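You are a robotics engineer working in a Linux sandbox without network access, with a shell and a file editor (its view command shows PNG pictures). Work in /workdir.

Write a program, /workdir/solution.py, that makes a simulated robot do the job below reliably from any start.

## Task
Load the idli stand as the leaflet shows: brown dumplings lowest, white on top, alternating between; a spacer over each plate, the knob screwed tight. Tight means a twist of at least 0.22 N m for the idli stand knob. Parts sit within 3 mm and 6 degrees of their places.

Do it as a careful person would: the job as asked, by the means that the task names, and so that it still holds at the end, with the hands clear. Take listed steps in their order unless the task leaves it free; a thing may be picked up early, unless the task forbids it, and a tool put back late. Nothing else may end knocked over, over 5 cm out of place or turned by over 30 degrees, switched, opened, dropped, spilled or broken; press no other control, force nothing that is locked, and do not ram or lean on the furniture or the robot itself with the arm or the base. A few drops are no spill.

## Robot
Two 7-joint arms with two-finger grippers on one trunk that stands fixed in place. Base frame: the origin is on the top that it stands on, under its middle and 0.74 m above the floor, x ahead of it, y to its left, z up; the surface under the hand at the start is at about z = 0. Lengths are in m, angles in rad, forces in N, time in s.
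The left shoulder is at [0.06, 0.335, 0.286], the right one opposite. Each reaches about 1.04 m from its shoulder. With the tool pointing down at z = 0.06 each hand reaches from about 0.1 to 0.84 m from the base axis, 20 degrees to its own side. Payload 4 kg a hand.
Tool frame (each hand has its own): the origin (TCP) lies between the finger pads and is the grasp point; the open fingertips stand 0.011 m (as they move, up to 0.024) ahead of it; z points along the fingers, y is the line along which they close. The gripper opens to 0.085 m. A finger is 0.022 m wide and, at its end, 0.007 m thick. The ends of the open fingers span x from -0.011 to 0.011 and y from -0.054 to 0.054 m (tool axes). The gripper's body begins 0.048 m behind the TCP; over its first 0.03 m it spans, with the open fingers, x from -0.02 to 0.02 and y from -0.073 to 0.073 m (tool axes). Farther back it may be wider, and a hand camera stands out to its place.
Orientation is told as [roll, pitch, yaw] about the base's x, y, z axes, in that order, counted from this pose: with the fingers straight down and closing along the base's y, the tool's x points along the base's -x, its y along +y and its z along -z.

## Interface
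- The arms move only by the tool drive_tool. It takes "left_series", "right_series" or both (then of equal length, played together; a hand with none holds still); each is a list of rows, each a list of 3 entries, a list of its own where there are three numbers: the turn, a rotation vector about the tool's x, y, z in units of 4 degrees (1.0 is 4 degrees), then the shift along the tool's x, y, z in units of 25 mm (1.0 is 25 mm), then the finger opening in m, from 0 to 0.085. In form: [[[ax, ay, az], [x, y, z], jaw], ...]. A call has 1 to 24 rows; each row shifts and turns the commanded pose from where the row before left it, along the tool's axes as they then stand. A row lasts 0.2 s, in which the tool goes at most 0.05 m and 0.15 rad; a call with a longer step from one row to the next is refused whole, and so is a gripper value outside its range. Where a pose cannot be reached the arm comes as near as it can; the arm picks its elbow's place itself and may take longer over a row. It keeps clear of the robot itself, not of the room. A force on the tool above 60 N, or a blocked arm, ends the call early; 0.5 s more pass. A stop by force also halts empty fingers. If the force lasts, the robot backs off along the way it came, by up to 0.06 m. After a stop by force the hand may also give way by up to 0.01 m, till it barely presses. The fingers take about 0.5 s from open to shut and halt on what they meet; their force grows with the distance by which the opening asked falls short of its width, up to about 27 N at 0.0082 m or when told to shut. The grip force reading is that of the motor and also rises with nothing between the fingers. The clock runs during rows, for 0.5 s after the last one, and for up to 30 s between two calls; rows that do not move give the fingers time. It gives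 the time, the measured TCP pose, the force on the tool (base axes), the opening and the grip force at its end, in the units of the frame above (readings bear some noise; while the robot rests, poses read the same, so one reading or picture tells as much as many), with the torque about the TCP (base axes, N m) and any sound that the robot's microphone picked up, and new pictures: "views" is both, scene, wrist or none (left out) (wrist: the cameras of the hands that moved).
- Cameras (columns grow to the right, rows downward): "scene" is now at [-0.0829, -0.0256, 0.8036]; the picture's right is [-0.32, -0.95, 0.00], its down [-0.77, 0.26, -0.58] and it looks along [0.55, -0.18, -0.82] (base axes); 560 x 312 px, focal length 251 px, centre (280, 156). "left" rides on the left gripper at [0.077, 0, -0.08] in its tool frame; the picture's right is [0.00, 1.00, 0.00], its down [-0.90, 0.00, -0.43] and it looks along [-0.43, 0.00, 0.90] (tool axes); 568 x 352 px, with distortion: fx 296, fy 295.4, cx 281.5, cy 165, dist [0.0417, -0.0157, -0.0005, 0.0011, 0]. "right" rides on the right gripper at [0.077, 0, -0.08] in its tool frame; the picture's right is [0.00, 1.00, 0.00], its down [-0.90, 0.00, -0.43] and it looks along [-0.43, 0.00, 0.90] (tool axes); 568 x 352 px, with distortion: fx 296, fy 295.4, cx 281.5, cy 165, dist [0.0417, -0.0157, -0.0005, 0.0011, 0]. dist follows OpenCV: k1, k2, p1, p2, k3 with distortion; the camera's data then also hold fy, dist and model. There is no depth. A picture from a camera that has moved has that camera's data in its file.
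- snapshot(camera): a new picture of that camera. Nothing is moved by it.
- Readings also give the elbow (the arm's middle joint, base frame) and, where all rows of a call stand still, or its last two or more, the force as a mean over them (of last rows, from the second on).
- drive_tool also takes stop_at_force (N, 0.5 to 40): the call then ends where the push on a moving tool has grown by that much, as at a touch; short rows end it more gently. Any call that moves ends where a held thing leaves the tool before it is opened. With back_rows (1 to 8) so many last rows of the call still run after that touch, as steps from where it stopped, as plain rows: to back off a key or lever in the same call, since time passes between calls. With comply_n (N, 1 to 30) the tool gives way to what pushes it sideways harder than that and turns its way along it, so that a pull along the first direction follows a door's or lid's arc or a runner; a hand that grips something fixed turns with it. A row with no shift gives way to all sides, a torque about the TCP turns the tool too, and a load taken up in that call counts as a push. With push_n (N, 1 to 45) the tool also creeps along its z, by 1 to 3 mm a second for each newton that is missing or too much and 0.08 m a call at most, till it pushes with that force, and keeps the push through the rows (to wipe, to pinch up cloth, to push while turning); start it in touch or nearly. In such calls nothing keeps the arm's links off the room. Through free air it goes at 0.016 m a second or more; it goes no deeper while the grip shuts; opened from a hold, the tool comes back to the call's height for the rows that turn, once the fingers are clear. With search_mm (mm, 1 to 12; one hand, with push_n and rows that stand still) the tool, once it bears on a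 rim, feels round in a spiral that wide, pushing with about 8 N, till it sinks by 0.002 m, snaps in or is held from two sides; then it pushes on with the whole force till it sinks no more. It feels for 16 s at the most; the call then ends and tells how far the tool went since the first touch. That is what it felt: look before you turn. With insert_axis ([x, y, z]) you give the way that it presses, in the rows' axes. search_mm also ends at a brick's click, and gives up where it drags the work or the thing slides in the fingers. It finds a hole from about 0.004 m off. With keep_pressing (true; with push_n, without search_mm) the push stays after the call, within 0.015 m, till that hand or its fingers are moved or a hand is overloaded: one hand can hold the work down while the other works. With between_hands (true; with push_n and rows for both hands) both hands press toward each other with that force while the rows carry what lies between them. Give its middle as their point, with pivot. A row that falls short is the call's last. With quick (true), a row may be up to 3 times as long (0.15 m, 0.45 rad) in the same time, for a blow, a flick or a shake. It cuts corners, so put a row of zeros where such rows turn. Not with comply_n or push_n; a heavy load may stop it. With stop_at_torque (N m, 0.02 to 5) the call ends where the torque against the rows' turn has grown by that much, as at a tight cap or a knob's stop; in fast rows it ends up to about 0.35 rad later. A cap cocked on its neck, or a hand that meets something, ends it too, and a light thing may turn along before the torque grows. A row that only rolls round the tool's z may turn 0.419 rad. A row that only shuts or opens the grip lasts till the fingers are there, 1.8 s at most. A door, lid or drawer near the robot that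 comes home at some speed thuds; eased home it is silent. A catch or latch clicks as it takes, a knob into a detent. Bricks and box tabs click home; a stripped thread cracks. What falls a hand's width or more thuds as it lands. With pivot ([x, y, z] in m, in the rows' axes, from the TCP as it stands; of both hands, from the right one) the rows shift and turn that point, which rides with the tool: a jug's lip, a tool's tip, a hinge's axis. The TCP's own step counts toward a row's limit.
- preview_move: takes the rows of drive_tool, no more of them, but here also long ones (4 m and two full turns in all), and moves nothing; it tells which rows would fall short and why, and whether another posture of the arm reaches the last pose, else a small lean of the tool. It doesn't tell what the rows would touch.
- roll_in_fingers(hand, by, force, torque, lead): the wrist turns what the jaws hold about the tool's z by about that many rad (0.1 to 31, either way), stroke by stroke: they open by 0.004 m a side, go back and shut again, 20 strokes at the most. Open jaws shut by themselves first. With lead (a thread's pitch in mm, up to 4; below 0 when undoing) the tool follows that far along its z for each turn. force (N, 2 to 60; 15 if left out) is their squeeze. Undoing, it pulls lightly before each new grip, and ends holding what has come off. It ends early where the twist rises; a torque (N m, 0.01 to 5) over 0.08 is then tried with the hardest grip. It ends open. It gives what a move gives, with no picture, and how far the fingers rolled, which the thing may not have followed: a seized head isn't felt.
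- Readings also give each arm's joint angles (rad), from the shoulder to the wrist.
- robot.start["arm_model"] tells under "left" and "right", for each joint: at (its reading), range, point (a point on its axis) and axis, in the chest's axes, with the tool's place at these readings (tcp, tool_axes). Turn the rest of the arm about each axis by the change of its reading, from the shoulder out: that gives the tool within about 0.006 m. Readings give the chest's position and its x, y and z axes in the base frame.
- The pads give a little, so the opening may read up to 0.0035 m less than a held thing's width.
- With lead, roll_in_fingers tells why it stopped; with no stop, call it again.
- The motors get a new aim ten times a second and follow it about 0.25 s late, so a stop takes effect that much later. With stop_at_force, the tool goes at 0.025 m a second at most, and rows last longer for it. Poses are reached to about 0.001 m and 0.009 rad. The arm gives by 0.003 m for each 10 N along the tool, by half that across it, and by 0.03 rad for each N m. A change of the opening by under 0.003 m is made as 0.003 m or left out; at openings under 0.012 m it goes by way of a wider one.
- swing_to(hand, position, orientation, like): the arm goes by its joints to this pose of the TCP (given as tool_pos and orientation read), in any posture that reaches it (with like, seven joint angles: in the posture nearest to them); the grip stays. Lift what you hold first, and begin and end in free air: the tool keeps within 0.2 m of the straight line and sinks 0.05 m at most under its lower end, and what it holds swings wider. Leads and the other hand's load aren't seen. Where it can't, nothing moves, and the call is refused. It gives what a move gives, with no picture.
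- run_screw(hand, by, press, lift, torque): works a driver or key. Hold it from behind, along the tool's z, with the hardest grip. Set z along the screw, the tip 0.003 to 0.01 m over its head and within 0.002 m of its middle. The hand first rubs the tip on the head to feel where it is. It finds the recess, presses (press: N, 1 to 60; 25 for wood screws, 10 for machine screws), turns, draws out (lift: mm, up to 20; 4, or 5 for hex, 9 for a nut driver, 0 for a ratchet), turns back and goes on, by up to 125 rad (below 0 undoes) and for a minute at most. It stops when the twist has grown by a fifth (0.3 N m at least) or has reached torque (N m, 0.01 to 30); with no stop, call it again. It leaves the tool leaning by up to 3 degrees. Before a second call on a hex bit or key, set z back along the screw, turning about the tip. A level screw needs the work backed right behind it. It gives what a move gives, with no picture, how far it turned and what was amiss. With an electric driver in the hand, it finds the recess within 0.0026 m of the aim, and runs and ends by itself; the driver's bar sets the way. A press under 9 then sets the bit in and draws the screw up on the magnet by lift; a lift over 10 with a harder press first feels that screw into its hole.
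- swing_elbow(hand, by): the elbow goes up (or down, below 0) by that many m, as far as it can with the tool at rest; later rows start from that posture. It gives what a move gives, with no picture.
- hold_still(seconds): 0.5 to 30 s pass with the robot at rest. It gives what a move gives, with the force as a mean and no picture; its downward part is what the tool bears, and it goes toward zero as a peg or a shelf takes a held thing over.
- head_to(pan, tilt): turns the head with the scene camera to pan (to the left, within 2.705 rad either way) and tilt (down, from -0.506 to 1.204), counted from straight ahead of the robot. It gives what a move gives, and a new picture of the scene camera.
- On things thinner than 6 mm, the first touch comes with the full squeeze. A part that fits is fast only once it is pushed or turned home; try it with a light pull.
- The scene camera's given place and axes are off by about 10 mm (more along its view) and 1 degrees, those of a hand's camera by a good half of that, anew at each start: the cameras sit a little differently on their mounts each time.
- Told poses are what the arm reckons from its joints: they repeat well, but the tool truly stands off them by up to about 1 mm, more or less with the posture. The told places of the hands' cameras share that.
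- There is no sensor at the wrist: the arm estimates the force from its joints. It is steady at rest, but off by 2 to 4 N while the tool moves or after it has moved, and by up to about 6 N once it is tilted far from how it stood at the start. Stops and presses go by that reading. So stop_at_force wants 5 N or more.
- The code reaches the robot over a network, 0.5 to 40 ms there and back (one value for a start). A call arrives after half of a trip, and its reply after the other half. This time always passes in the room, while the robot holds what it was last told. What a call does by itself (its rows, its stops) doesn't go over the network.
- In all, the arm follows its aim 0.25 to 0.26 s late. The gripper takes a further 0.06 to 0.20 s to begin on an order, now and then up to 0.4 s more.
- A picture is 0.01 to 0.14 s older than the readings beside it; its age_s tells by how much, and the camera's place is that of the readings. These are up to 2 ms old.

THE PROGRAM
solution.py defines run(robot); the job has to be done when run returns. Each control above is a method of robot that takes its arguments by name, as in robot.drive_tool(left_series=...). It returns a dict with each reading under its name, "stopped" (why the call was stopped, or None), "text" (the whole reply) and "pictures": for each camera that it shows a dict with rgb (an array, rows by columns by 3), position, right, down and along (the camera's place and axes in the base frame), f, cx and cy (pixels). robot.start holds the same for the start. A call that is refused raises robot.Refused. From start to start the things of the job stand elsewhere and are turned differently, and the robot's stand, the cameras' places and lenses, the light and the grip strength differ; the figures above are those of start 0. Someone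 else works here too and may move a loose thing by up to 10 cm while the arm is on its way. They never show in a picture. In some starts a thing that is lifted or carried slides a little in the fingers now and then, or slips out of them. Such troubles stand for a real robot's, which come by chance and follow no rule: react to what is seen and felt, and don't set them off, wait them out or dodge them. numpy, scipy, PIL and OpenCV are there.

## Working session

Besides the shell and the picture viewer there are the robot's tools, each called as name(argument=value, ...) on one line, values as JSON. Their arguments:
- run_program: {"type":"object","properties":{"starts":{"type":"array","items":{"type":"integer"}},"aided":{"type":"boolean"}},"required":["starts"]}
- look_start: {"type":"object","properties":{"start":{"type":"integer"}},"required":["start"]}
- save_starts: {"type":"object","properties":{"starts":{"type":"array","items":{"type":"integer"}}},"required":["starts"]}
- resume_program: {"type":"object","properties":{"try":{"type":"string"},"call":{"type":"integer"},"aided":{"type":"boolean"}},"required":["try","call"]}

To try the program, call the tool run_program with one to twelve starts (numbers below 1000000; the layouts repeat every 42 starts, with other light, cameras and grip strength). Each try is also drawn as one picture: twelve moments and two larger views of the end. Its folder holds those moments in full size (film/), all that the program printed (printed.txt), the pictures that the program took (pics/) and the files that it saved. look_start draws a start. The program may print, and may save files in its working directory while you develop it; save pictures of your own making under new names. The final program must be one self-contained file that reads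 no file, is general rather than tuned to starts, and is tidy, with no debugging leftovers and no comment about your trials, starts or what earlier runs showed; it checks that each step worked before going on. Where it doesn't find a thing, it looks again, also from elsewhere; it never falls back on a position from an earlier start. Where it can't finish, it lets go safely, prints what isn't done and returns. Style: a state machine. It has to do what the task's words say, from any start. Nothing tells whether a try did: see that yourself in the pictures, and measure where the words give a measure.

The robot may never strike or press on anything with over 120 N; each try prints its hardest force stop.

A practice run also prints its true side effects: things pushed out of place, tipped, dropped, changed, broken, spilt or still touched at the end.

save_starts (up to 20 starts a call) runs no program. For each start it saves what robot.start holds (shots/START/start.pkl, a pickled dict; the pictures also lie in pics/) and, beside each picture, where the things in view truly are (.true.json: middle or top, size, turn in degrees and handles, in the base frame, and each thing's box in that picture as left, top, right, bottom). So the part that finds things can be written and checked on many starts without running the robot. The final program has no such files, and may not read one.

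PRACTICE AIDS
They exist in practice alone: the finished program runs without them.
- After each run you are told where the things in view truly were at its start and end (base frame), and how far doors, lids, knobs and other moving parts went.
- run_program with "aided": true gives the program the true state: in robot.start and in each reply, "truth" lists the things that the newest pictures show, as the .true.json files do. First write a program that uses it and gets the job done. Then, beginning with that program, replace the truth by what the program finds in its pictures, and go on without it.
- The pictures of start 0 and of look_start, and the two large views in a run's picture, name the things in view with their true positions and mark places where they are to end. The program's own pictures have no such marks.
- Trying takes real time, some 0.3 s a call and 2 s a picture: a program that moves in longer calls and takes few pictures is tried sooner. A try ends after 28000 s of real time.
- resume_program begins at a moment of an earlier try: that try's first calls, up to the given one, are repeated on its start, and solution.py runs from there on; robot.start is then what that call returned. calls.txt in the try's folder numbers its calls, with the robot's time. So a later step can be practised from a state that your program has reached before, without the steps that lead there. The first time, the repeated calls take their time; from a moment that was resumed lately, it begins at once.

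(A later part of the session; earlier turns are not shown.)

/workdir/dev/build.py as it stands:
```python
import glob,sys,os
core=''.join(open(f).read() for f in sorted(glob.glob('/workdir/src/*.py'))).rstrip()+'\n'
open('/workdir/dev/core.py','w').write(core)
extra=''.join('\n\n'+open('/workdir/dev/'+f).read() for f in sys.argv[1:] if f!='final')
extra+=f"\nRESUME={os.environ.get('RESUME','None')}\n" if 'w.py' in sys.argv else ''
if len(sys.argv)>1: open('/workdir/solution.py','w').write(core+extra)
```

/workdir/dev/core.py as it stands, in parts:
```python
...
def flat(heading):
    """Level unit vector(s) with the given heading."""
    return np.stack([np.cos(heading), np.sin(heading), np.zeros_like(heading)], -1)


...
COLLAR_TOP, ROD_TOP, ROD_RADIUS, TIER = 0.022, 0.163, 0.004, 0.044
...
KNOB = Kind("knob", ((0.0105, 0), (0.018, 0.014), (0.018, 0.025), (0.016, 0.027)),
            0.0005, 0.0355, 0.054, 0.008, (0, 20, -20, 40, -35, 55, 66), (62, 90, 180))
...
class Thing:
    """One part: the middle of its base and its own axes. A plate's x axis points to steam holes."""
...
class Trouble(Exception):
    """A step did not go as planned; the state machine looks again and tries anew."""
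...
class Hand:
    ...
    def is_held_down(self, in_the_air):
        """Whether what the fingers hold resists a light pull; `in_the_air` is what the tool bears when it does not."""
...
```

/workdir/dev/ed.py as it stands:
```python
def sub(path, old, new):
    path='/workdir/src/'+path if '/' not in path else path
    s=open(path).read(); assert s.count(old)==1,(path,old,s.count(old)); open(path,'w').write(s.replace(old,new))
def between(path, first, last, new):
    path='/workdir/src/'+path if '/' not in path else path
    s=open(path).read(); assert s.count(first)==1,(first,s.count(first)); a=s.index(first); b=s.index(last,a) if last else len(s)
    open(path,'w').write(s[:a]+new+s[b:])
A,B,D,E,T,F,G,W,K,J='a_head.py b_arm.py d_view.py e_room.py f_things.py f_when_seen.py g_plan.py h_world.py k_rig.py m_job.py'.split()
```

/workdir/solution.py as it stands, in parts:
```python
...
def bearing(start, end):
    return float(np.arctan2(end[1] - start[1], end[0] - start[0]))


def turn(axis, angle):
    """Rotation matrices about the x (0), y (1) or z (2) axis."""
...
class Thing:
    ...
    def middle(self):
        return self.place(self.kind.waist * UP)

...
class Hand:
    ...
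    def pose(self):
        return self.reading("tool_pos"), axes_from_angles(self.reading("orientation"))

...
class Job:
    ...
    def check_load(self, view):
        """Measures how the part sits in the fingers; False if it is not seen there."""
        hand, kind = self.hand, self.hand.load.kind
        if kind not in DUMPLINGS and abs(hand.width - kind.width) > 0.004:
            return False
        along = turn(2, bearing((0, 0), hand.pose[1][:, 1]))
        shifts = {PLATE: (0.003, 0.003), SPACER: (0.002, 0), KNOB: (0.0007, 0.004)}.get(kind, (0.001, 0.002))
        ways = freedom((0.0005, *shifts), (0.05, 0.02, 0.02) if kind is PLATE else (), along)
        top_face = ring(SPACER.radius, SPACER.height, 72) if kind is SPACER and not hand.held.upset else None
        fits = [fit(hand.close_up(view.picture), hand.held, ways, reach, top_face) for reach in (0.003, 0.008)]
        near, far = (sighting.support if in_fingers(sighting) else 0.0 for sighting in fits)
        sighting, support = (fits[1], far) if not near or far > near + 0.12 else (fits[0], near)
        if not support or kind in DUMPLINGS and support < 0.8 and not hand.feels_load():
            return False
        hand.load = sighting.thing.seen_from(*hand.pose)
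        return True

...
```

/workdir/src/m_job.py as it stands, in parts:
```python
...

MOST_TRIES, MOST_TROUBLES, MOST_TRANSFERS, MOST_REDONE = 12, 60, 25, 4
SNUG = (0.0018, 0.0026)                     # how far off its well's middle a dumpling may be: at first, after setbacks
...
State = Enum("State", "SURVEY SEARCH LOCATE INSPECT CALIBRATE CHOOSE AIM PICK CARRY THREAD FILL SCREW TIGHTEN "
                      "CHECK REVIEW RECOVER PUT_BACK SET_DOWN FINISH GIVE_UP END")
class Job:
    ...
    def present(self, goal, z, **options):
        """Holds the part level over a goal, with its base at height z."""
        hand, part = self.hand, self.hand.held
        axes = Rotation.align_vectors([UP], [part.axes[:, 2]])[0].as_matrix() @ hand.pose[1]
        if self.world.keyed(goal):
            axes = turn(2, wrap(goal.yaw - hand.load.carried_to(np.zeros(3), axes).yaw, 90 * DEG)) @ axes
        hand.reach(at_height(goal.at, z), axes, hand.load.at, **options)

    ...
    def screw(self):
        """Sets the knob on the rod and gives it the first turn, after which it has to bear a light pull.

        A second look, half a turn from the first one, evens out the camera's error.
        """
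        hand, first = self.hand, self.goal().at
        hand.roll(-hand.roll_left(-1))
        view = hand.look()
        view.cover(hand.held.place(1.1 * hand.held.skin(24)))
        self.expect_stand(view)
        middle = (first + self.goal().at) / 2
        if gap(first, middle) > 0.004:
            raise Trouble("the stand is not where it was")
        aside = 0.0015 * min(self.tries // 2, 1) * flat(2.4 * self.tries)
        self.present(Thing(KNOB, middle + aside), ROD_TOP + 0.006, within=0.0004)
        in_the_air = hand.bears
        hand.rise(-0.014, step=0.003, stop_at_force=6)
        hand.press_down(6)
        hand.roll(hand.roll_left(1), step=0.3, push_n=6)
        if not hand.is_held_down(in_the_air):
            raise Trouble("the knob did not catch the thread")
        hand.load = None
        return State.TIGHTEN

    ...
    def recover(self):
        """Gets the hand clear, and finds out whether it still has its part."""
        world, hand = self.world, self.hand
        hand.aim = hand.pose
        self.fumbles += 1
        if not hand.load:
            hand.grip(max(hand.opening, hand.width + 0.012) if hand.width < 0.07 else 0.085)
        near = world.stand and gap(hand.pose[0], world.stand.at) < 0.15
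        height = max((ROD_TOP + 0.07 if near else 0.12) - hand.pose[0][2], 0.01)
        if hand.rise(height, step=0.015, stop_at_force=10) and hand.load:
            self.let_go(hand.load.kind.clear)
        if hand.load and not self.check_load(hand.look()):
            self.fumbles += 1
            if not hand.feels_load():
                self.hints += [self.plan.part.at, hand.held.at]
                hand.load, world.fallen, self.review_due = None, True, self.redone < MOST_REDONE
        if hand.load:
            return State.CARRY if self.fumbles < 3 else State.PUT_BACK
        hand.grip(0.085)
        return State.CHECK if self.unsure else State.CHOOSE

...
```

```bash
cd /workdir; cat src/f_things.py; cat dev/w.py; cat dev/pre4.py
```

```text
# ---------------------------------------------------------------- the parts

PLATE_FACE, HUB_TOP, HUB_RADIUS = 0.012, 0.026, 0.011
WELL_CIRCLE, WELL_FLOOR = 0.046, 0.002
COLLAR_TOP, ROD_TOP, ROD_RADIUS, TIER = 0.022, 0.163, 0.004, 0.044
ROD_SHOULDER = 0.152        # above it the rod is a thinner thread
STEAM_HOLES = np.vstack([ring(0.052, PLATE_FACE, 4), ring(0.064, PLATE_FACE, 4, 6 * DEG),
                         ring(0.064, PLATE_FACE, 4, -6 * DEG)])


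@dataclass(frozen=True)
class Kind:
    """A kind of part: its shape and how it is held."""
    name: str
    profile: tuple          # (radius, height) points of its outline, from the base up
    rough: float            # how far the true outline strays from that
    width: float            # between the fingers when held
    clear: float            # the opening with which the fingers go round it
    bite: float             # how far above its base the fingers end
    leans: tuple            # leans of the tool in degrees, the best first
    rests: tuple = ()       # tilts in degrees at which it lies when it has toppled

    @property
    def radius(self):
        return max(r for r, _ in self.profile)

    @property
    def waist(self):
        """The height at which it is widest."""
        return float(np.mean([z for r, z in self.profile if r == self.radius]))

    @property
    def height(self):
        return self.profile[-1][1]


DUMPLING = dict(profile=((0.011, 0), (0.0160, 0.005), (0.0178, 0.012), (0.0158, 0.019), (0.009, 0.027), (0.001, 0.033)),
                rough=0.0007, width=0.035, clear=0.048, bite=0.0075, leans=(0, 10, -10, 20, -20, 30, -30, 40, 50),
                rests=(73, 92, 135))
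PLATE = Kind("plate", ((0.066, 0), (0.082, PLATE_FACE - 0.001), (0.082, PLATE_FACE), (HUB_RADIUS, HUB_TOP)),
             0.0001, 0.022, 0.044, 0.0147, (40, 47, 34, 54, 61, 68))
SPACER = Kind("spacer", ((0.011, 0), (0.011, 0.018)),
              0.0001, 0.022, 0.042, 0.003, (40, 47, 34, 54, 61, 20, 0, -20, 68), (90,))
KNOB = Kind("knob", ((0.0105, 0), (0.018, 0.014), (0.018, 0.025), (0.016, 0.027)),
            0.0005, 0.0355, 0.054, 0.008, (0, 20, -20, 40, -35, 55, 66), (62, 90, 180))
BROWN = Kind("brown dumpling", **DUMPLING)
WHITE = Kind("white dumpling", **DUMPLING)
STAND = Kind("stand", ((0.062, 0), (0.062, 0.003), (HUB_RADIUS, COLLAR_TOP)), 0.0001, 0.007, 0.040, 0.130, (47, 54, 61))
DUMPLINGS = (BROWN, WHITE)


@dataclass(eq=False)
class Thing:
    """One part: the middle of its base and its own axes. A plate's x axis points to steam holes."""
    kind: Kind
    at: np.ndarray
    axes: np.ndarray = field(default_factory=lambda: np.eye(3))
    doubt: bool = False     # whether it has fallen, and has not been looked at closely since
    credit: int = 1         # how many pictures may fail to show it before it counts as gone

    @property
    def yaw(self):
        return bearing((0, 0), self.axes[:, 0])

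    @property
    def tilt(self):
        return float(np.arccos(np.clip(self.axes[2, 2], -1, 1)))

    @property
    def middle(self):
        return self.place(self.kind.waist * UP)

    @property
    def bottom(self):
        """The height of its lowest point."""
        sine = np.sin(self.tilt)
        return self.at[2] + min(z * self.axes[2, 2] - radius * sine for radius, z in self.kind.profile)

    @property
    def upset(self):
        """Whether it has toppled, or may have."""
        return self.doubt or self.tilt > 30 * DEG

    def place(self, points):
        """Points of the part's own frame, in the frame that the part is given in."""
        return self.at + points @ self.axes.T

    def moved(self, motion):
        """The part after a shift (first three numbers) and a turn about its middle (last three)."""
        spin = rotation(motion[3:])
        return Thing(self.kind, self.middle + motion[:3] + spin @ (self.at - self.middle), spin @ self.axes)

    def seen_from(self, position, axes):
        return Thing(self.kind, (self.at - position) @ axes, axes.T @ self.axes)

    def carried_to(self, position, axes):
        return Thing(self.kind, position + axes @ self.at, axes @ self.axes)

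    def skin(self, count=72):
        """Points on its surface, in its own frame."""
        return np.vstack([ring(radius, z, count) for radius, z in self.kind.profile])

    def posts(self):
        """Upright cylinders (x, y, radius, top) that hold it."""
        x, y, z = self.at
        if self.kind is PLATE:
            return [(x, y, PLATE.radius, z + PLATE_FACE), (x, y, HUB_RADIUS, z + HUB_TOP)]
        if self.kind is STAND:
            return [(x, y, STAND.radius, 0.008), (x, y, 0.035, 0.016), (x, y, HUB_RADIUS, COLLAR_TOP),
                    (x, y, ROD_RADIUS, ROD_TOP)]
        points = self.place(self.skin(12))
        return [(*self.middle[:2], np.hypot(*(points - self.middle)[:, :2].T).max(), points[:, 2].max())]

    def balls(self):
        """Balls that hold it, for when it is carried."""
        if self.kind is PLATE:
            rim = np.vstack([ring(0.071, 0.008, 16), ring(0.035, 0.008, 6)])
            return np.c_[self.place(rim), np.full(len(rim), 0.012)]
        if self.kind is STAND:
            return np.c_[self.place(ring(0.052, 0.010, 12)), np.full(12, 0.010)]
        return np.array([[*self.middle, self.kind.radius + 0.002]])


def well_of(plate, index):
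    return plate.place(ring(WELL_CIRCLE, WELL_FLOOR, 4, 45 * DEG)[index])


def resting(kind, middle, floor, tilt=0.0, heading=0.0):
    """A part that lies on a floor, tilted toward a heading."""
    part = Thing(kind, np.zeros(3), turn(2, heading) @ turn(1, tilt))
    part.at = at_height(middle - part.middle, floor - part.bottom)
    return part


def finger_drop(kind, lean):
    """How far below the TCP the fingers' lowest corner is while they hold this kind of part."""
    return fingertip(kind.width) * np.cos(lean) + 0.011 * np.abs(np.sin(lean))


def grip_offset(kind, heading, lean):
    """From the middle of a part's base to the TCP, with the pads' lowest corner on the part's axis."""
    axes = tool_axes(heading, lean)
    corner = -0.011 * np.clip(lean / (35 * DEG), -1, 1)
    offset = -axes[..., 0] * corner - axes[..., 2] * fingertip(kind.width)
    offset[..., 2] = kind.bite + finger_drop(kind, lean)
    return offset
import pickle as _pk, time as _tm, traceback as _tb
_KINDS={'idli stand foot':STAND,'idli plate':PLATE,'brass spacer':SPACER,'ragi dumpling':BROWN,'rice dumpling':WHITE,'idli stand knob':KNOB}
def _thing(t):
    k=_KINDS[t['name']]; th=Thing(k,at_height(t['centre'],0 if k is STAND else t['centre'][2]-k.height/2),turn(2,np.radians(t['yaw']))); th.raw=t; return th

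Job.done=property(lambda s:len(s.placed),lambda s,n:setattr(s,'placed',dict(zip(RECIPE[:n],s.world.stack))))
def run(robot):
    np.set_printoptions(precision=1,suppress=True,linewidth=200)
    log=open('log.txt','w',buffering=1); looks=[]; G={'truth':[],'state':'','calls':0}; t0=_tm.time()
    def L(*a): print(*a,file=log)
    def mm(v): return (np.asarray(v)*1e3).round(1)
    def err(th):
        c=[t for t in G['truth'] if t.kind is th.kind]
        if not c: return 'n/a'
        t=min(c,key=lambda t:np.linalg.norm(t.at-th.at))
        return f"{mm(th.at-t.at)}"+(f" yaw{wrap(th.yaw-t.yaw,np.pi/2)/DEG:.1f}" if th.kind is PLATE else '')+f" tilt{th.tilt/DEG:.0f}/{t.raw['tilt']}"
    class R:
        Refused=robot.Refused; start=robot.start
        def __getattr__(s,name):
            def f(**kw):
                r=getattr(robot,name)(**kw); G['calls']+=1
                if r.get('truth') is not None: G['truth']=[_thing(t) for t in r['truth'] if t['name'] in _KINDS]; G['raw']=r['truth']
                x=[l[:100] for l in r.get('text','').split('\n') if 'heard' in l or 'went since' in l]
                if name=='swing_to' and np.linalg.norm(np.array(r[kw['hand']+'_tool_pos'])-kw['position'])>0.004: L('     swing off',G['calls'],mm(np.array(r[kw['hand']+'_tool_pos'])-kw['position']),np.round(kw['like'],2).tolist(),r[kw['hand']+'_joint angles'])
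                if r.get('stopped') or x:
                    h=job.hand; L('     *',G['calls'],name,(r.get('stopped') or '')[:75],x or '',mm(r[h.side+'_tool_pos']),'F',r[h.side+'_ft_force'],'Tz',r[h.side+'_wrist_torque'][2],'w',r[h.side+'_width'],r[h.side+'_grasp_force'])
                return r
            return f
    job=Job(R()); W=job.world
    _look=Hand.look
    def look(h):
        v=_look(h); looks.append(dict(pic=v.picture,pose=h.pose,width=h.width,side=h.side,mount=h.mount,truth=G.get('raw'),state=G['state'],done=job.done,hidden=cv2.imencode('.png',v.hidden)[1],
            load=h.load and (h.load.kind.name,h.load.at.copy(),h.load.axes.copy()),things=[(t.kind.name,t.at.copy(),t.axes.copy(),t in W.stack) for t in W.things()]))
        looks[-1]['pic']=dict(v.picture,rgb=cv2.imencode('.png',v.rgb)[1]); return v
    Hand.look=look
    _cl=Job.check_load
    def cl(s,v):
        a=s.hand.held; ok=_cl(s,v); L('   load',len(looks)-1,ok,'before',err(a),'after',err(s.hand.held),'w',s.hand.width,s.hand.reading('grasp_force')); return ok
    Job.check_load=cl
    _cal=globals()['measure_mount']
    def cal(v,s,p):
        m,sc=_cal(v,s,p); L('   mount',(m[:3]/DEG).round(2).tolist(),mm(m[3:]),'scatter %.2f'%sc,[len(x.holes) for x in s]); return m,sc
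    globals()['measure_mount']=cal
    _th=Job.take_hold
    def th(h,k,*a):
        if job.plan and G['state']=='pick': L('   part err',err(job.plan.part))
        _th(h,k,*a); L('   hold',h.width,h.reading('grasp_force'))
    Job.take_hold=staticmethod(th)
    _lg=job.let_go
    def lg(o):
        if G['state']=='fill':
            T=[t for t in G['truth'] if t.kind is PLATE and abs(t.at[2]-W.top().at[2])<0.004]
            if T: G['well']=min((well_of(T[0],i) for i in range(4)),key=lambda w:gap(w,job.goal().at))
        _lg(o)
    job.let_go=lg
    _sg=job.sight_goal
    def sg(v):
        s=_sg(v)
        if s and s.thing.kind in DUMPLINGS: L('   seen off',mm(s.thing.at-job.goal().at)[:2],'%.1f'%(gap(s.thing.at,job.goal().at)*1e3),'sup %.2f shown %.2f pleats %.2f'%(s.support,s.shown,pleats(v,s.thing)))
        return s
    job.sight_goal=sg
    _fit=fit
    def ft(v,g,*a,**k):
        s=_fit(v,g,*a,**k)
        if G['state']=='review' and g.kind in DUMPLINGS:
            D=[d for d in G['truth'] if d.kind is g.kind and np.linalg.norm(d.at-g.at)<0.012]; P=[q for q in G['truth'] if q.kind is PLATE and abs(q.at[2]-W.top().at[2])<0.004]
            L('   rev',len(looks)-1,g.kind.name[:5],s and '%.1f sup %.2f shown %.2f'%(gap(s.thing.at,g.at)*1e3,s.support,s.shown),in_place(s,g),'TRUE %.1f tilt %s'%(min(gap(D[0].at,well_of(P[0],i)) for i in range(4))*1e3,D[0].raw['tilt']) if D and P else '')
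        return s
    globals()['fit']=ft
    _roll=Hand.roll
    def rl(h,a,step=0.4,**o):
        z=h.pose[0][2]; f=h.bears; j=h.joints[6]; s=_roll(h,a,step,**o)
        if 'stop_at_torque' in o: L('   stroke %.2f of %.2f step %.2f'%(abs(h.joints[6]-j),a,step),s,'z %.1f -> %.1f F %.1f -> %.1f Tz %.2f'%(z*1e3,h.pose[0][2]*1e3,f,h.bears,h.reading('wrist_torque')[2]),h.width,h.reading('grasp_force'))
        return s
    Hand.roll=rl
    def wrapstate(name):
        f=getattr(job,name)
        def g():
            G['state']=name; mir=len(W.mirages); n=len(looks); c=G['calls']
            if _tm.time()-t0>2700: raise RuntimeError('watchdog')
            try: r=f()
            except Trouble as e: L(f'{name} [{c}] looks {n}-{len(looks)-1} TROUBLE {e}',[(t.kind.name,mm(t.at).tolist(),t.raw['tilt']) for t in G['truth'] if t.raw['tilt']>2]); raise
            p=job.plan; x=''
            if name=='choose' and p: x=f'#{job.done} {p.part.kind.name} {p.side} lean {p.pick_lean/DEG:.0f}/{p.place_lean/DEG:.0f} cost {p.cost:.1f} from {mm(p.part.at)} to {mm(p.goal.at)} -> {r.name}'
            if name in('aim','carry','locate') and W.stand: x='top err '+err(W.top())
            if name=='inspect' and len(W.mirages)>mir: t=W.mirages[-1]; x=f'dismissed {t.kind.name} {mm(t.middle)} '+err(t)
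            elif name=='inspect': t=W.loose[-1]; x=f'{t.kind.name} {mm(t.middle)} '+err(Thing(t.kind,t.middle-t.kind.waist*UP,t.axes))
            if name=='screw': x='2nd top err '+err(W.top())
            if name=='thread': x='plate/spacer '+str(mm(job.hand.pose[0]))
            if name=='check' and r is State.CHOOSE and W.stack:
                t=W.stack[-1]; x='goal-truth '+err(t)+' top '+err(W.top())
                D=[d for d in G['truth'] if d.kind is t.kind and np.linalg.norm(d.at-t.at)<0.012]
                P=[q for q in G['truth'] if q.kind is PLATE and abs(q.at[2]-W.top().at[2])<0.004]
                if t.kind in DUMPLINGS and D and P: x+=f" INWELL {min(gap(D[0].at,well_of(P[0],i)) for i in range(4))*1e3:.1f}" 
            if name=='survey': x=f'table {mm(W.table.centre)} {W.table.heading/DEG:.0f} leaflet {mm(W.leaflet.centre)} tray {mm(W.tray.centre)} {W.tray.heading/DEG:.0f}'
            if name=='search': x=f'lacking {[W.lacking(k) for k in SUPPLY]}'
            if x or name not in('pick','set_down','fill'): L(f'{name} [{c}] looks {n}-{len(looks)-1} t{job.rig.state["t"]:.0f} r{_tm.time()-t0:.0f}',x)
            return r
        setattr(job,name,g)
    for st in State:
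        if st is not State.END: wrapstate(st.name.lower())
    if RESUME:
        import re
        run_,i,first,side,*more=RESUME; ls=_pk.load(open(f'/workdir/runs/{run_}/looks.pkl','rb')); l=ls[i]
        t=[x for x in open(f'/workdir/runs/{run_}/log.txt') if x.startswith('survey') and 'table' in x][-1]; log.write(t)
        n=[float(x) for x in re.findall(r'-?\d+\.?\d*',t.split('table')[1])]
        W.table=Patch(np.array(n[:3])/1e3,n[3]*DEG,TABLE_SIZE); W.leaflet=Patch(np.array(n[4:7])/1e3,n[3]*DEG,np.array([LEAFLET_WIDTH,LEAFLET_DEPTH])); W.tray=Patch(np.array(n[7:10])/1e3,n[10]*DEG,TRAY_SIZE)
        W.choose_parking(); KK={k.name:k for k in(PLATE,SPACER,KNOB,BROWN,WHITE,STAND)}
        for nme,a,x,stk in l['things']:
            t=Thing(KK[nme],a,x,credit=2)
            if t.kind is STAND: W.stand=t
            else: (W.stack if stk else W.loose).append(t)
        for q in ls[:i+1]: job.rig.hands[q['side']].mount=q['mount']
        job.done=len(W.stack); job.hand=job.rig.hands[side]; job.unsure=first=='CHECK'
        def begin():
            for code in more: exec(code,dict(globals(),job=job,W=W,L=L,G=G,mm=mm))
            return State[first]
        job.survey=begin
    try: job.run()
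    except Exception: print(_tb.format_exc()[-900:]); L(_tb.format_exc())
    finally: _pk.dump(looks,open('looks.pkl','wb'))
    print('tilted',[(t.kind.name,mm(t.at).tolist(),t.raw['tilt']) for t in G['truth'] if t.raw['tilt']>2])
    print('done',job.done,'troubles',job.troubles,'real',round(_tm.time()-t0))
def probe(job,L,G,mm):
    h=job.hand; h.opening=0.0
    def rep(t): print('   ',t,mm(h.pose[0]),h.reading('ft_force'),h.reading('wrist_torque').tolist(),'lean %.1f'%(np.arccos(-h.pose[1][2,2])/DEG),'j7 %.2f'%h.joints[6],'yaw %.0f'%(bearing((0,0),h.pose[1][:,0])/DEG),h.width)
    rep('press'); h.roll(h.roll_left(1),step=0.3,push_n=6); rep('rolled')
    for k in range(5):
        h.rise(0.003); rep('pull')
        if h.bears>7: break
    h.look()
    job.tighten=lambda: State.END
```

```bash
cd /workdir/dev; cat > /tmp/e1.py <<'EOF'
from ed import *
sub(J,"""        aside = 0.0015 * min(self.tries // 2, 1) * flat(2.4 * self.tries)
        self.present(Thing(KNOB, middle + aside), ROD_TOP + 0.006, within=0.0004)
""","""        self.present(Thing(KNOB, middle), ROD_TOP + 0.006, within=0.0004)
""")
sub(J,"""        if not hand.is_held_down(in_the_air):
            raise Trouble("the knob did not catch the thread")
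""","""        if not hand.is_held_down(in_the_air):
            self.fumbles = MOST_FUMBLES     # a knob that is cocked in the fingers has to be taken anew
            raise Trouble("the knob did not catch the thread")
""")
sub(J,"MOST_TRIES, MOST_TROUBLES, MOST_TRANSFERS, MOST_REDONE = 12, 60, 25, 4","MOST_FUMBLES, MOST_TRIES, MOST_TROUBLES, MOST_TRANSFERS, MOST_REDONE = 3, 12, 60, 25, 4")
sub(J,"return State.CARRY if self.fumbles < 3 else State.PUT_BACK","return State.CARRY if self.fumbles < MOST_FUMBLES else State.PUT_BACK")
EOF
./py /tmp/e1.py 2>&1 || (cp /tmp/e1.py ./e1_tmp.py; ./py e1_tmp.py; rm e1_tmp.py); grep -n "MOST_FUMBLES" ../src/m_job.py; grep -h "^   load" ../runs/064_start*/log.txt | head -40
```

```text
20:MOST_FUMBLES, MOST_TRIES, MOST_TROUBLES, MOST_TRANSFERS, MOST_REDONE = 3, 12, 60, 25, 4
702:            self.fumbles = MOST_FUMBLES     # a knob that is cocked in the fingers has to be taken anew
838:            return State.CARRY if self.fumbles < MOST_FUMBLES else State.PUT_BACK
   load 16 True before [ 0.6  0.9 -0.1] yaw0.5 tilt0/0 after [-0.2  0.5  0.1] yaw-0.1 tilt1/0 w 0.0216 43.6
   load 19 True before [ 0.5  0.2 -0.1] tilt0/1 after [-0.3 -0.2 -0.1] tilt0/1 w 0.0216 44.1
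   load 22 True before [-0.1  1.  -0.1] tilt0/0 after [-0.8  0.2 -1.3] tilt0/0 w 0.0332 1.4
   load 26 True before [ 1.1 -0.1  0.9] tilt0/0 after [ 0.7 -0.3  1. ] tilt0/0 w 0.0344 0.6
   load 30 True before [1.2 1.9 1.1] tilt0/0 after [1.2 0.9 1.5] tilt0/0 w 0.034 1.1
   load 34 True before [-0.4  1.3  0.8] tilt0/1 after [-1.   0.8 -0.5] tilt0/1 w 0.0328 1.5
   load 41 True before [-0.1  1.5  0.3] yaw1.4 tilt0/0 after [-0.2  0.4  0.3] yaw0.5 tilt0/0 w 0.0212 44.0
   load 44 True before [0.2 0.3 0.3] tilt0/0 after [-0.4 -0.2  0.3] tilt0/0 w 0.0212 43.4
   load 47 True before [-0.1  1.5  0.9] tilt0/0 after [-0.5  0.6 -0.1] tilt0/0 w 0.0344 0.4
   load 51 True before [0.2 0.8 0.9] tilt0/0 after [-0.2  0.1  0.2] tilt0/0 w 0.0344 1.2
   load 55 True before [-0.2  2.3 -0. ] tilt0/0 after [-0.3  1.7  1.2] tilt0/0 w 0.034 0.5
   load 60 True before [ 0.  -0.3  0.2] tilt0/0 after [-0.2  0.6 -0.4] tilt0/0 w 0.0344 0.7
   load 64 True before [0.6 0.6 0.4] tilt0/0 after [ 0.5 -0.2  0.8] tilt0/0 w 0.0344 0.0
   load 71 True before [ 0.2  0.4 -0.3] yaw-0.0 tilt0/0 after [0.3 0.4 0.2] yaw0.8 tilt1/0 w 0.0216 43.9
   load 74 True before [-0.1  1.6  0. ] tilt0/0 after [-0.2  0.8  0. ] tilt0/0 w 0.022 44.0
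   load 77 True before [ -1.2  35.8 123.2] tilt0/0 after [ -2.   35.  124.9] tilt0/0 w 0.0344 0.9
   load 81 False before [-217.    30.8   54.9] tilt0/0 after [-217.    30.8   54.9] tilt0/0 w 0.034 0.1
   load 90 True before [ 23.3 -25.3 124.2] tilt0/0 after [ 23.2 -25.8 123.9] tilt0/0 w 0.0332 1.3
   load 94 True before [  0.1 -33.5 123.8] tilt0/0 after [ -0.4 -33.7 125. ] tilt0/0 w 0.0332 1.5
   load 98 True before [  0.4 -33.4 119.5] tilt0/0 after [ -0.1 -32.7 118.5] tilt0/0 w 0.0328 1.3
   load 102 True before [0.4 2.6 1. ] tilt0/0 after [0.1 0.8 1.6] tilt0/0 w 0.0344 0.9
   load 107 True before n/a after n/a w 0.0356 43.7
   load 14 True before n/a after n/a w 0.0353 39.0
   load 17 True before [-0.7 -1.7  0.1] tilt0/0 after [-0.  -1.5  0.1] tilt0/0 w 0.0213 38.6
   load 22 True before [ 0.3 -0.3  0.4] yaw-0.0 tilt0/0 after [ 0.2 -0.7  0.3] yaw0.2 tilt0/0 w 0.022 38.7
   load 25 True before [-0.6 -0.9 -0. ] tilt0/0 after [-0.3 -1.4 -0. ] tilt0/0 w 0.0217 38.2
   load 28 True before [-0.8 -1.1 -0.4] tilt0/0 after [-0.8 -1.2  0.1] tilt0/0 w 0.0334 1.8
   load 33 True before [ 0.3 -0.9 -0.4] tilt0/0 after [ 0.6 -1.2  0.1] tilt0/0 w 0.0346 1.3
   load 37 True before [ 0.5 -0.3 -0.6] tilt0/0 after [ 0.4 -0.4 -0.2] tilt0/0 w 0.0331 1.5
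   load 49 True before [ 0.8 -0.2  0.3] tilt0/0 after [-0.2 -0.5 -1. ] tilt0/0 w 0.0327 1.0
   load 56 True before [ 0.4 -1.   4.1] yaw-3.6 tilt0/4 after [-1.3  0.3 -0.2] yaw-0.1 tilt4/4 w 0.0209 39.0
   load 59 True before [ 0.2 -1.4 -0. ] tilt0/0 after [-0.4 -0.7 -0. ] tilt0/0 w 0.0213 38.9
   load 62 True before [ 0.3 -0.3  0.2] tilt0/0 after [-0.4 -0.5 -0.5] tilt0/0 w 0.0331 1.4
   load 67 True before [ 1.6  0.1 -0.3] tilt0/0 after [ 0.4 -0.6 -1.5] tilt0/0 w 0.0331 1.6
   load 71 True before [ 1.2 -0.4 -0.3] tilt0/0 after [ 0.2 -0.5 -1.6] tilt0/0 w 0.0331 1.3
   load 75 True before [ 91.3   6.5 125.1] tilt0/0 after [ 91.5   6.6 124. ] tilt0/0 w 0.0334 0.9
   load 82 True before [-0.5  0.9 -0.1] yaw0.3 tilt0/0 after [-0.6 -0.7 -0.6] yaw0.1 tilt0/0 w 0.022 39.0
   load 85 False before [-25.   42.2 100.3] tilt0/180 after [-25.   42.2 100.3] tilt0/180 w 0.0 31.4
   load 91 True before [ 1.5 -2.   0.6] tilt0/177 after [ 0.4 -1.4  0.6] tilt0/177 w 0.0209 39.0
   load 94 True before [ 0.1 -0.2 -0.5] tilt0/0 after [-0.5 -0.7 -0.5] tilt0/0 w 0.0331 1.3
```

```bash
cd /workdir; cat src/f_when_seen.py
```

```text
# ---------------------------------------------------------------- finding parts in pictures

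def freedom(shifts=(), spins=(), axes=np.eye(3)):
    """The ways a part may differ from a guess: likely shifts along and turns about the given axes."""
    rows = [np.r_[size * axis, 0, 0, 0] for size, axis in zip(shifts, axes.T) if size]
    return np.array(rows + [np.r_[0, 0, 0, size * axis] for size, axis in zip(spins, axes.T) if size])


STANDING = freedom((0.02, 0.02), (0, 0, 0.2))
STACKED = freedom((0.02, 0.02, 0.002), (0.02, 0.02, 0.2))


@dataclass
class Sighting:
    """A part as fitted to one picture."""
    thing: Thing
    shown: float            # the share of its outline that the picture shows
    support: float          # the share of that which lies on an edge
    holes: dict             # of a plate: the pixels of the steam holes that were found
    inside: dict            # its colour
    outside: dict           # the colour round it
    leeway: float           # by how much its height may be off

    def contrast(self, name):
        return self.inside[name] - self.outside[name]


def outline(view, thing, skin=None):
    """Points of a part, or of some of its skin, on its outline in a picture, and the outward normals there."""
    points, normals = thing.skin() if skin is None else skin, ring(1, 0, 48)[:, :2]
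    return points[(view.project(thing.place(points)) @ normals.T).argmax(0)], normals


def nearest_edges(view, pixels, normals, reach, shade=None):
    """The likeliest colour edge along each normal: how far out it lies, and how strong it is.

    With `shade`, an image of the view, the edges are those at which it falls off outward.
    """
    steps = np.arange(-np.ceil(reach) - 1, np.ceil(reach) + 1.1, 0.5)
    lines = pixels[:, None] + normals[:, None] * steps[:, None]
    aside = normals[:, None, ::-1] * (1, -1)
    values = sum(view.sample(view.colour if shade is None else shade, lines + side * aside) for side in (-1, 0, 1)) / 3
    slope = -np.gradient(values, 0.5, axis=1)
    if shade is None:
        slope = np.linalg.norm(slope, axis=-1) / (values[..., 0].mean(1)[:, None] + 15)
    before, here, after = slope[:, :-2], slope[:, 1:-1], slope[:, 2:]
    peaks = np.where((here >= before) & (here > after) & view.shows(lines)[:, 1:-1], here, 0)
    best = np.arange(len(pixels)), (peaks * np.exp(-(steps[1:-1] / reach) ** 2)).argmax(1)
    bend = np.minimum(before[best] + after[best] - 2 * here[best], -1e-6)
    return steps[1:-1][best[1]] + np.clip(0.25 * (before[best] - after[best]) / bend, -0.3, 0.3), peaks[best]


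def steam_holes(view, plate, slack, scales=(1.0,)):
    """Looks for the pattern of holes on a plate's face; returns the plate that fits and the holes' pixels."""
    step = 0.0005
    face = level_grid((0, 0), step * np.ceil((0.072 * max(scales) + slack) / step), step, PLATE_FACE)
    pixels = view.project(plate.place(face))
    picture = view.sample(view.colour, pixels)
    blur = [cv2.GaussianBlur(picture, (0, 0), size / step) for size in (0.0009, 0.0022)]
    spot = (blur[0] - blur[1]) / (blur[1][..., :1] + 15)
    strength = np.hypot(np.minimum(spot[..., 0], 0), np.linalg.norm(spot[..., 1:], axis=-1))
    strength *= ndimage.minimum_filter(view.shows(pixels), 11)
    peaks = (strength == ndimage.maximum_filter(strength, 7)) & (strength > 0.018)
    if peaks.sum() < 3:
        return plate, {}
    distance, nearest = ndimage.distance_transform_edt(~peaks, step, return_indices=True)
    matches = np.minimum(strength[tuple(nearest)], 0.08) * np.exp(-(distance / 0.0014) ** 2)
    shifts = level_grid((0, 0), slack, 0.001).reshape(-1, 3)
    turns = np.arange(-45, 45) * DEG
    patterns = np.multiply.outer(scales, STEAM_HOLES @ np.swapaxes(turn(2, turns), 1, 2))

    def cells(points):
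        return np.round(points[..., 1::-1] / step).astype(int) @ (len(face), 1)

    places = cells(patterns)[:, :, None] + cells(shifts)[:, None] + matches.size // 2
    best = np.unravel_index(matches.ravel()[places].sum(-1).argmax(), places.shape[:3])
    found = {}
    for index in np.flatnonzero(distance.ravel()[places[best]] < 0.0016):
        row, column = nearest.reshape(2, -1)[:, places[best][index]]
        patch = np.s_[max(row - 4, 0):row + 5, max(column - 4, 0):column + 5]
        weights = np.maximum(strength[patch] - 0.5 * strength[row, column], 0)[..., None]
        found[index] = (pixels[patch] * weights).sum((0, 1)) / weights.sum()
    middle = view.origin + (plate.place(shifts[best[2]] + PLATE_FACE * UP) - view.origin) / scales[best[0]]
    return Thing(PLATE, middle - PLATE_FACE * plate.axes[:, 2], plate.axes @ turn(2, turns[best[1]])), found


def fit(view, guess, ways=STANDING, reach=0.004, skin=None):
    """Moves a guess, in the given ways, until it lies on the part's edges and holes in a picture."""
    scale = view.scale_at(guess.middle)
    noise = np.hypot(0.5, guess.kind.rough * scale)
    shade = None
    if guess.kind in DUMPLINGS and ways is STANDING and guess.bottom > COLLAR_TOP:   # not the well's rim
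        shade = view.light if guess.kind is WHITE else view.redness + 0.02 * view.colour[..., 1]
    if guess.kind in (PLATE, STAND) and not view.trusted:       # the camera may be off along its view
        ways, reach = np.vstack([ways, np.r_[0.012 * view.axes[:, 2], 0, 0, 0]]), max(reach, 0.008)
    amounts, thing, holes = np.zeros(len(ways) + 1), guess, {}
    rounds = [max(reach * scale, 3), max(reach * scale / 2, 3 * noise), 3 * noise]
    for number, span in enumerate(rounds):
        if guess.kind is PLATE and number:
            turned, holes = steam_holes(view, thing, 0.003 if number == 1 else 0.001)
            guess, thing = (Thing(PLATE, part.at, part.axes @ thing.axes.T @ turned.axes) for part in (guess, thing))
        points, normals = outline(view, thing, skin)
        pixels = view.project(thing.place(points))
        shown = view.shows(pixels - 2 * normals) & view.shows(pixels + 2 * normals)
        if shown.sum() < 8:
            return None
        offsets, strength = nearest_edges(view, pixels, normals, span, shade)
        edges = (pixels * normals).sum(1) + offsets
        weights = shown * np.minimum(strength / 0.06, 1) / noise * (0.4 if len(holes) > 4 else 1)
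        marks, targets = STEAM_HOLES[list(holes)], np.reshape(list(holes.values()), (-1, 2))

        def misses(amounts):
            part = guess.moved(amounts[:-1] @ ways)
            seen = view.project(part.place(np.vstack([points, marks])))
            off_edge = (seen[:len(points)] * normals).sum(1) + amounts[-1] * noise / 2 - edges
            return np.r_[weights * off_edge, (seen[len(points):] - targets).ravel() / 0.4, amounts]

        amounts = least_squares(misses, amounts, loss="cauchy", f_scale=span / noise / 2, xtol=1e-3, ftol=1e-3).x
        thing = guess.moved(amounts[:-1] @ ways)
        left = np.abs(misses(amounts)[:len(points)]) / np.maximum(weights, 1e-6)
        support = ((left < max(span / 1.5, 2 * noise)) & (strength > 0.025))[shown].mean()
        if support < 0.4:
            return None
    middle = view.project(thing.middle)
    inner = np.vstack([middle + share * (pixels[shown] - middle) for share in (0.55, 0.75)])
    outer = (pixels + normals * (2.5 + 0.0015 * scale))[shown]
    inside, outside = ({name: float(np.median(view.sample(getattr(view, name), band)))
                        for name in ("light", "warmth", "redness", "yellowness")} for band in (inner, outer))
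    return Sighting(thing, shown.mean(), support, holes, inside, outside, 0.005 if view.trusted else 0.025)


def prominence(view, kind):
    """A picture in which this kind of part is bright against the table and the tray."""
    if kind is SPACER:
        return view.yellowness * (view.redness > -0.05)
    if kind is KNOB:
        return -0.5 * view.light - view.warmth
    if kind is WHITE:
        return view.light - 0.5 * view.warmth
    if kind is BROWN:
        return 2 * (np.minimum(view.redness, 0.15) - view.yellowness)
    return 0.3 * view.light - view.warmth


def disc_contrast(values, counts, step, radius, least=(0.4, 0.4)):
    """On a grid, by how much a disc's values pass those round it; nan where too few cells count."""
    radii = np.linalg.norm(level_grid((0, 0), step * np.ceil((1.2 * radius + 0.0075) / step), step), axis=-1)
    counts, means = counts.astype(np.float32), []
    for area, enough in zip((radii < radius, (radii > radius + step) & (radii < radii[0].min() + step / 2)), least):
        total, share = (cv2.filter2D(image, -1, area / area.sum(), borderType=cv2.BORDER_CONSTANT)
                        for image in (values * counts, counts))
        means.append(total / np.where(share > enough, share, np.nan))
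    return means[0] - means[1]


def roundness(colours, step, radius):
    """On a grid, how well the edges round each cell run along a circle."""
    colours = cv2.GaussianBlur(colours, (0, 0), 0.8)
    down, right = np.gradient(colours, axis=(0, 1)) / (colours[..., :1] + 15)
    edges = ((right + 1j * down) ** 2).sum(-1) / ((right ** 2 + down ** 2).sum(-1) + 0.0004)
    offsets = level_grid((0, 0), step * np.ceil(1.5 * radius / step), step) @ (1, 1j, 0)
    band = np.exp(-((np.abs(offsets) - radius) / 0.002) ** 2)
    circle = band / band.sum() * np.exp(2j * np.angle(offsets))
    return sum(cv2.filter2D(part(edges).astype(np.float32), -1, part(circle)) for part in (np.real, np.imag))


def blobs(view, kind, z):
    """Pixels where a picture has a blob like this kind of part standing at height z, the likeliest first."""
    def canvas(step, spread):
        half = min(spread * (view.origin[2] - z), 0.5)
        return view.project(level_grid(view.onto([view.centre], z)[0], half, step, z + kind.waist))

    def peaks(pixels, step, score, least):
        score = np.nan_to_num(score)
        best = (score == ndimage.maximum_filter(score, int(2 * kind.radius / step))) & (score > least)
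        return [pixel for pixel in pixels[best][np.argsort(-score[best])] if coloured_like(view, kind, pixel, z)]

    step = 0.004 if kind.radius > 0.05 else 0.0025
    pixels = canvas(step, 1.4)
    contrast = disc_contrast(view.sample(prominence(view, kind), pixels), view.shows(pixels), step, kind.radius)
    found = peaks(pixels, step, contrast, 0.12)[:9]
    if kind is BROWN:       # on the table's wood it shows more by its round outline than by its colour
        step = 0.0015
        pixels = canvas(step, 1.0)
        redness, yellowness = (view.sample(image, pixels) for image in (view.redness, view.yellowness))
        brown = view.shows(pixels) & (ndimage.uniform_filter(redness) > 0.16) & (yellowness < 0.3)
        score = roundness(view.sample(view.colour, pixels), step, kind.radius) + 6 * np.minimum(
            disc_contrast(-yellowness, ndimage.binary_erosion(brown), step, kind.radius - 0.0015, (0.75, 0.3)), 0.08)
        found = peaks(pixels, step, score, 0.5)[:3] + found
    return found


def has_colours(kind, redness, yellowness):
    if kind is SPACER:
        return redness > 0 and yellowness > 0.4
    if kind is BROWN:
        return redness > 0.16 and yellowness < 0.2
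    return -0.15 < redness < 0.18 and abs(yellowness) < 0.35


def coloured_like(view, kind, pixel, z):
    """Whether the patch round a pixel has the colours of this kind of part."""
    patch = pixel + ring(0.55 * kind.radius * view.focal[0] / (view.origin[2] - z), 0, 12)[:, :2]
    return has_colours(kind, *(np.median(view.sample(image, patch)) for image in (view.redness, view.yellowness)))


def recognised(sighting):
    """Whether a fit has the outline and the colours of its kind, and stands out as that kind does."""
    if sighting is None:
        return False
    kind = sighting.thing.kind
    if kind is PLATE and len(sighting.holes) >= 6 and sighting.support > 0.5:
        return True
    lighter, warmer = sighting.contrast("light"), sighting.contrast("warmth")
    stands_out = {WHITE: lighter > 0.3, KNOB: lighter < 0.05 and lighter + warmer < -0.35,
                  PLATE: warmer < -0.12, STAND: warmer < -0.12}.get(kind, True)
    return (sighting.shown > 0.45 and sighting.support > 0.8 and stands_out
            and has_colours(kind, sighting.inside["redness"], sighting.inside["yellowness"]))


def confirmed(sighting):
    """Whether a fit bears out a part that is known to be about there; glare may wash out its colours."""
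    return recognised(sighting) or sighting is not None and sighting.shown > 0.45 and sighting.support > 0.85 and (
        abs(sighting.contrast("light")) + abs(sighting.contrast("warmth")) > 0.12)


def in_fingers(sighting):
    """Whether a fit shows the part that should be between the fingers."""
    if sighting is None or sighting.thing.kind is PLATE:
        return sighting is not None and len(sighting.holes) >= 3 and sighting.support > 0.6
    return sighting.support > 0.62 and has_colours(
        sighting.thing.kind, sighting.inside["redness"], sighting.inside["yellowness"])


def in_place(sighting, goal):
    """Whether a fit shows the part at or near its goal on the stand, where steel is all round it."""
    if sighting is None or abs(sighting.thing.at[2] - goal.at[2]) > sighting.leeway:
        return False
    if goal.kind in (PLATE, STAND):
        unmoved = gap(sighting.thing.at, goal.at) < 0.004 and sighting.shown > 0.22 and sighting.support > 0.9
        return unmoved or recognised(sighting) and (goal.kind is STAND or len(sighting.holes) >= 3)
    return (sighting.support > 0.65 and (goal.kind is not WHITE or sighting.contrast("light") > 0.15)
            and has_colours(goal.kind, sighting.inside["redness"], sighting.inside["yellowness"]))


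def spot(view, kind, floor):
    """The parts of one kind in a picture; floor(point) is the height that a part there stands on."""
    found = []
    for pixel in blobs(view, kind, floor(None)):
        z = floor(view.onto([pixel], floor(None) + kind.waist)[0])
        sighting = fit(view, Thing(kind, at_height(view.onto([pixel], z + kind.waist)[0], z)), reach=0.005)
        if recognised(sighting) and all(gap(sighting.thing.at, other.thing.at) > kind.radius for other in found):
            sighting.thing.at[2] = z
            found.append(sighting)
    return found


def blobs_near(view, part, within):
    """A part moved to each of the blobs of its kind that are near it, the nearest first."""
    pixels = blobs(view, part.kind, part.bottom)
    shifts = view.onto(pixels, part.middle[2]) - part.middle if pixels else []
    return [Thing(part.kind, part.at + shift, part.axes) for shift in sorted(shifts, key=np.linalg.norm)
            if np.linalg.norm(shift) < within]


def find_near(view, guess, ways, accept, others=()):
    """Fits a part at its expected place; failing that, where its like shows nearby, away from the others."""
    def by_holes(plate):
        plate, holes = steam_holes(view, plate, 0.016, (1.0,) if view.trusted else np.arange(0.88, 1.13, 0.02))
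        return [plate] if len(holes) >= 5 else []

    first = by_holes(guess) if guess.kind is PLATE and not view.trusted else []
    sighting = fit(view, first[0], ways, 0.003) if first else fit(view, guess, ways, 0.007)
    if accept(sighting):
        return sighting
    guesses = blobs_near(view, guess, 0.15)
    if guess.kind is PLATE:
        guesses = chain(chain.from_iterable(map(by_holes, [guess] + guesses[:3])), guesses)
    for moved in guesses:
        sighting = fit(view, moved, ways, 0.005)
        if accept(sighting) and recognised(sighting) and all(gap(moved.at, other.at) > 0.03 for other in others):
            return sighting
    return None


def evenly(corners, count):
    """Evenly spaced pixels along a closed line, and its normals there."""
    corners = np.vstack([corners, corners[:1]])
    run = np.r_[0, np.cumsum(np.linalg.norm(np.diff(corners, axis=0), axis=1))]
    pixels = np.stack([np.interp(np.linspace(0, run[-1], count, endpoint=False), run, axis) for axis in corners.T], -1)
    along = np.roll(pixels, 1, 0) - np.roll(pixels, -1, 0)
    return pixels, along[:, ::-1] * (1, -1) / np.maximum(np.linalg.norm(along, axis=1, keepdims=True), 1e-6)


def edge_match(view, part):
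    """How well a picture's edges run along the outline and base of a part, and the part shifted to fit."""
    skin = view.project(part.place(part.skin(36)))
    lines = [evenly(cv2.convexHull(skin.astype(np.float32))[:, 0], 60)]
    if (view.origin - part.at) @ part.axes[:, 2] < 0:
        lines.append(evenly(skin[:36], 24))
    pixels, normals = map(np.vstack, zip(*lines))
    shifts = level_grid((0, 0), 0.005 * view.scale_at(part.middle), 1.0)[..., :2].reshape(-1, 1, 2)
    right, down = (view.sample(slope, pixels + shifts) for slope in view.slopes)
    across = np.linalg.norm(right * normals[:, :1] + down * normals[:, 1:], axis=-1)
    along = np.linalg.norm(right * normals[:, 1:] - down * normals[:, :1], axis=-1)
    scores = ((across - along) / (across + along + 0.05) * view.shows(pixels + shifts)).mean(1)
    shifted = view.onto(view.project(part.middle) + shifts[scores.argmax()], part.middle[2])[0]
    return scores.max(), Thing(part.kind, part.at + shifted - part.middle, part.axes)


def pleats(view, dumpling):
    """How plainly the ten pleats of an upright dumpling show round its tip, from 0 to 1."""
    heights = np.arange(0.015, 0.0291, 0.002)
    radii = np.interp(heights, *np.array(dumpling.kind.profile).T[::-1])
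    rings = np.array([ring(radius, z, 60) for radius, z in zip(radii, heights)])
    shifts = level_grid((0, 0), 0.002 * view.scale_at(dumpling.middle), 1.0)[..., :2].reshape(-1, 1, 1, 2)
    pixels = view.project(dumpling.place(rings)) + shifts
    light = view.sample(view.light, pixels)
    ripple = (light - ndimage.uniform_filter1d(light, 6, axis=-1, mode="wrap")) * view.shows(pixels)
    power = np.abs(np.fft.rfft(np.clip(ripple, -0.03, 0.03).mean(1), axis=-1)) ** 2
    return float((power[:, 10] / (power[:, 3:20].sum(1) + 1e-9)).max())


def attitude(views, guess, poses=None):
    """How a part lies near a guess, or None if the pictures show none. The first picture tells its place.

    `poses` are the pairs of tilt and heading to choose from; if left out, all in which it can rest.
    """
    kind = guess.kind
    poses = poses or [(0.0, 0.0)] + [(tilt * DEG, heading * DEG) for tilt in kind.rests
                                     for heading in range(0, 360 if tilt < 180 else 1, 15)]
    scores, parts = np.zeros(len(poses)), None
    for view in views:
        places = [guess] + [blob for blob in blobs_near(view, guess, 0.02)[:1] if gap(blob.at, guess.at) > 0.002]
        matches = [max((edge_match(view, resting(kind, place.middle, guess.bottom, *pose)) for place in places),
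                       key=itemgetter(0)) for pose in poses]
        scores += [score for score, _ in matches]
        if kind in DUMPLINGS and poses[0][0] == 0:
            scores[0] += 0.2 * (pleats(view, matches[0][1]) - 0.27)
        parts = parts or [part for _, part in matches]
    return parts[scores.argmax()] if scores.max() / len(views) > (0.16 if kind is BROWN else 0.25) else None


def measure_mount(views, sightings, plate):
    """A hand camera's mount, and the scatter in pixels, from its pictures of one plate at rest.

    The holes of one picture share the arm's error, so their mean counts for less than their pattern.
    """
    ways = freedom((0.01, 0.01, 0.0005), (0, 0, 0.1))
    spread = np.array([0.01, 0.01, 0.01, 0.006, 0.006, 0.01])

    def pixel_misses(amounts):
        part = plate.moved(amounts[6:] @ ways)
        for view, sighting in zip(views, sightings):
            view.remount(amounts[:6] * spread)
            yield view.project(part.place(STEAM_HOLES[list(sighting.holes)])) - list(sighting.holes.values())

    def misses(amounts):
        return np.concatenate([amounts] + [np.r_[off.mean(0) / 0.6, (off - off.mean(0)).ravel() / 0.2]
                                           for off in pixel_misses(amounts)])

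    amounts = least_squares(misses, np.zeros(6 + len(ways)), loss="soft_l1", f_scale=2.0).x
    return amounts[:6] * spread, np.percentile(np.abs(np.vstack(list(pixel_misses(amounts)))), 80)
```

```bash
cd /workdir/dev; cat > e1_tmp.py <<'EOF'
from ed import *
sub(J,"""        along = turn(2, bearing((0, 0), hand.pose[1][:, 1]))
""","""        hand.load.at[1] -= hand.load.middle[1]      # the fingers centre what they hold
        along = turn(2, bearing((0, 0), hand.pose[1][:, 1]))
""")
EOF
./py e1_tmp.py; rm e1_tmp.py; ./py build.py w.py; grep -n "^RESUME" ../solution.py
```

```text
2756:RESUME=None
```

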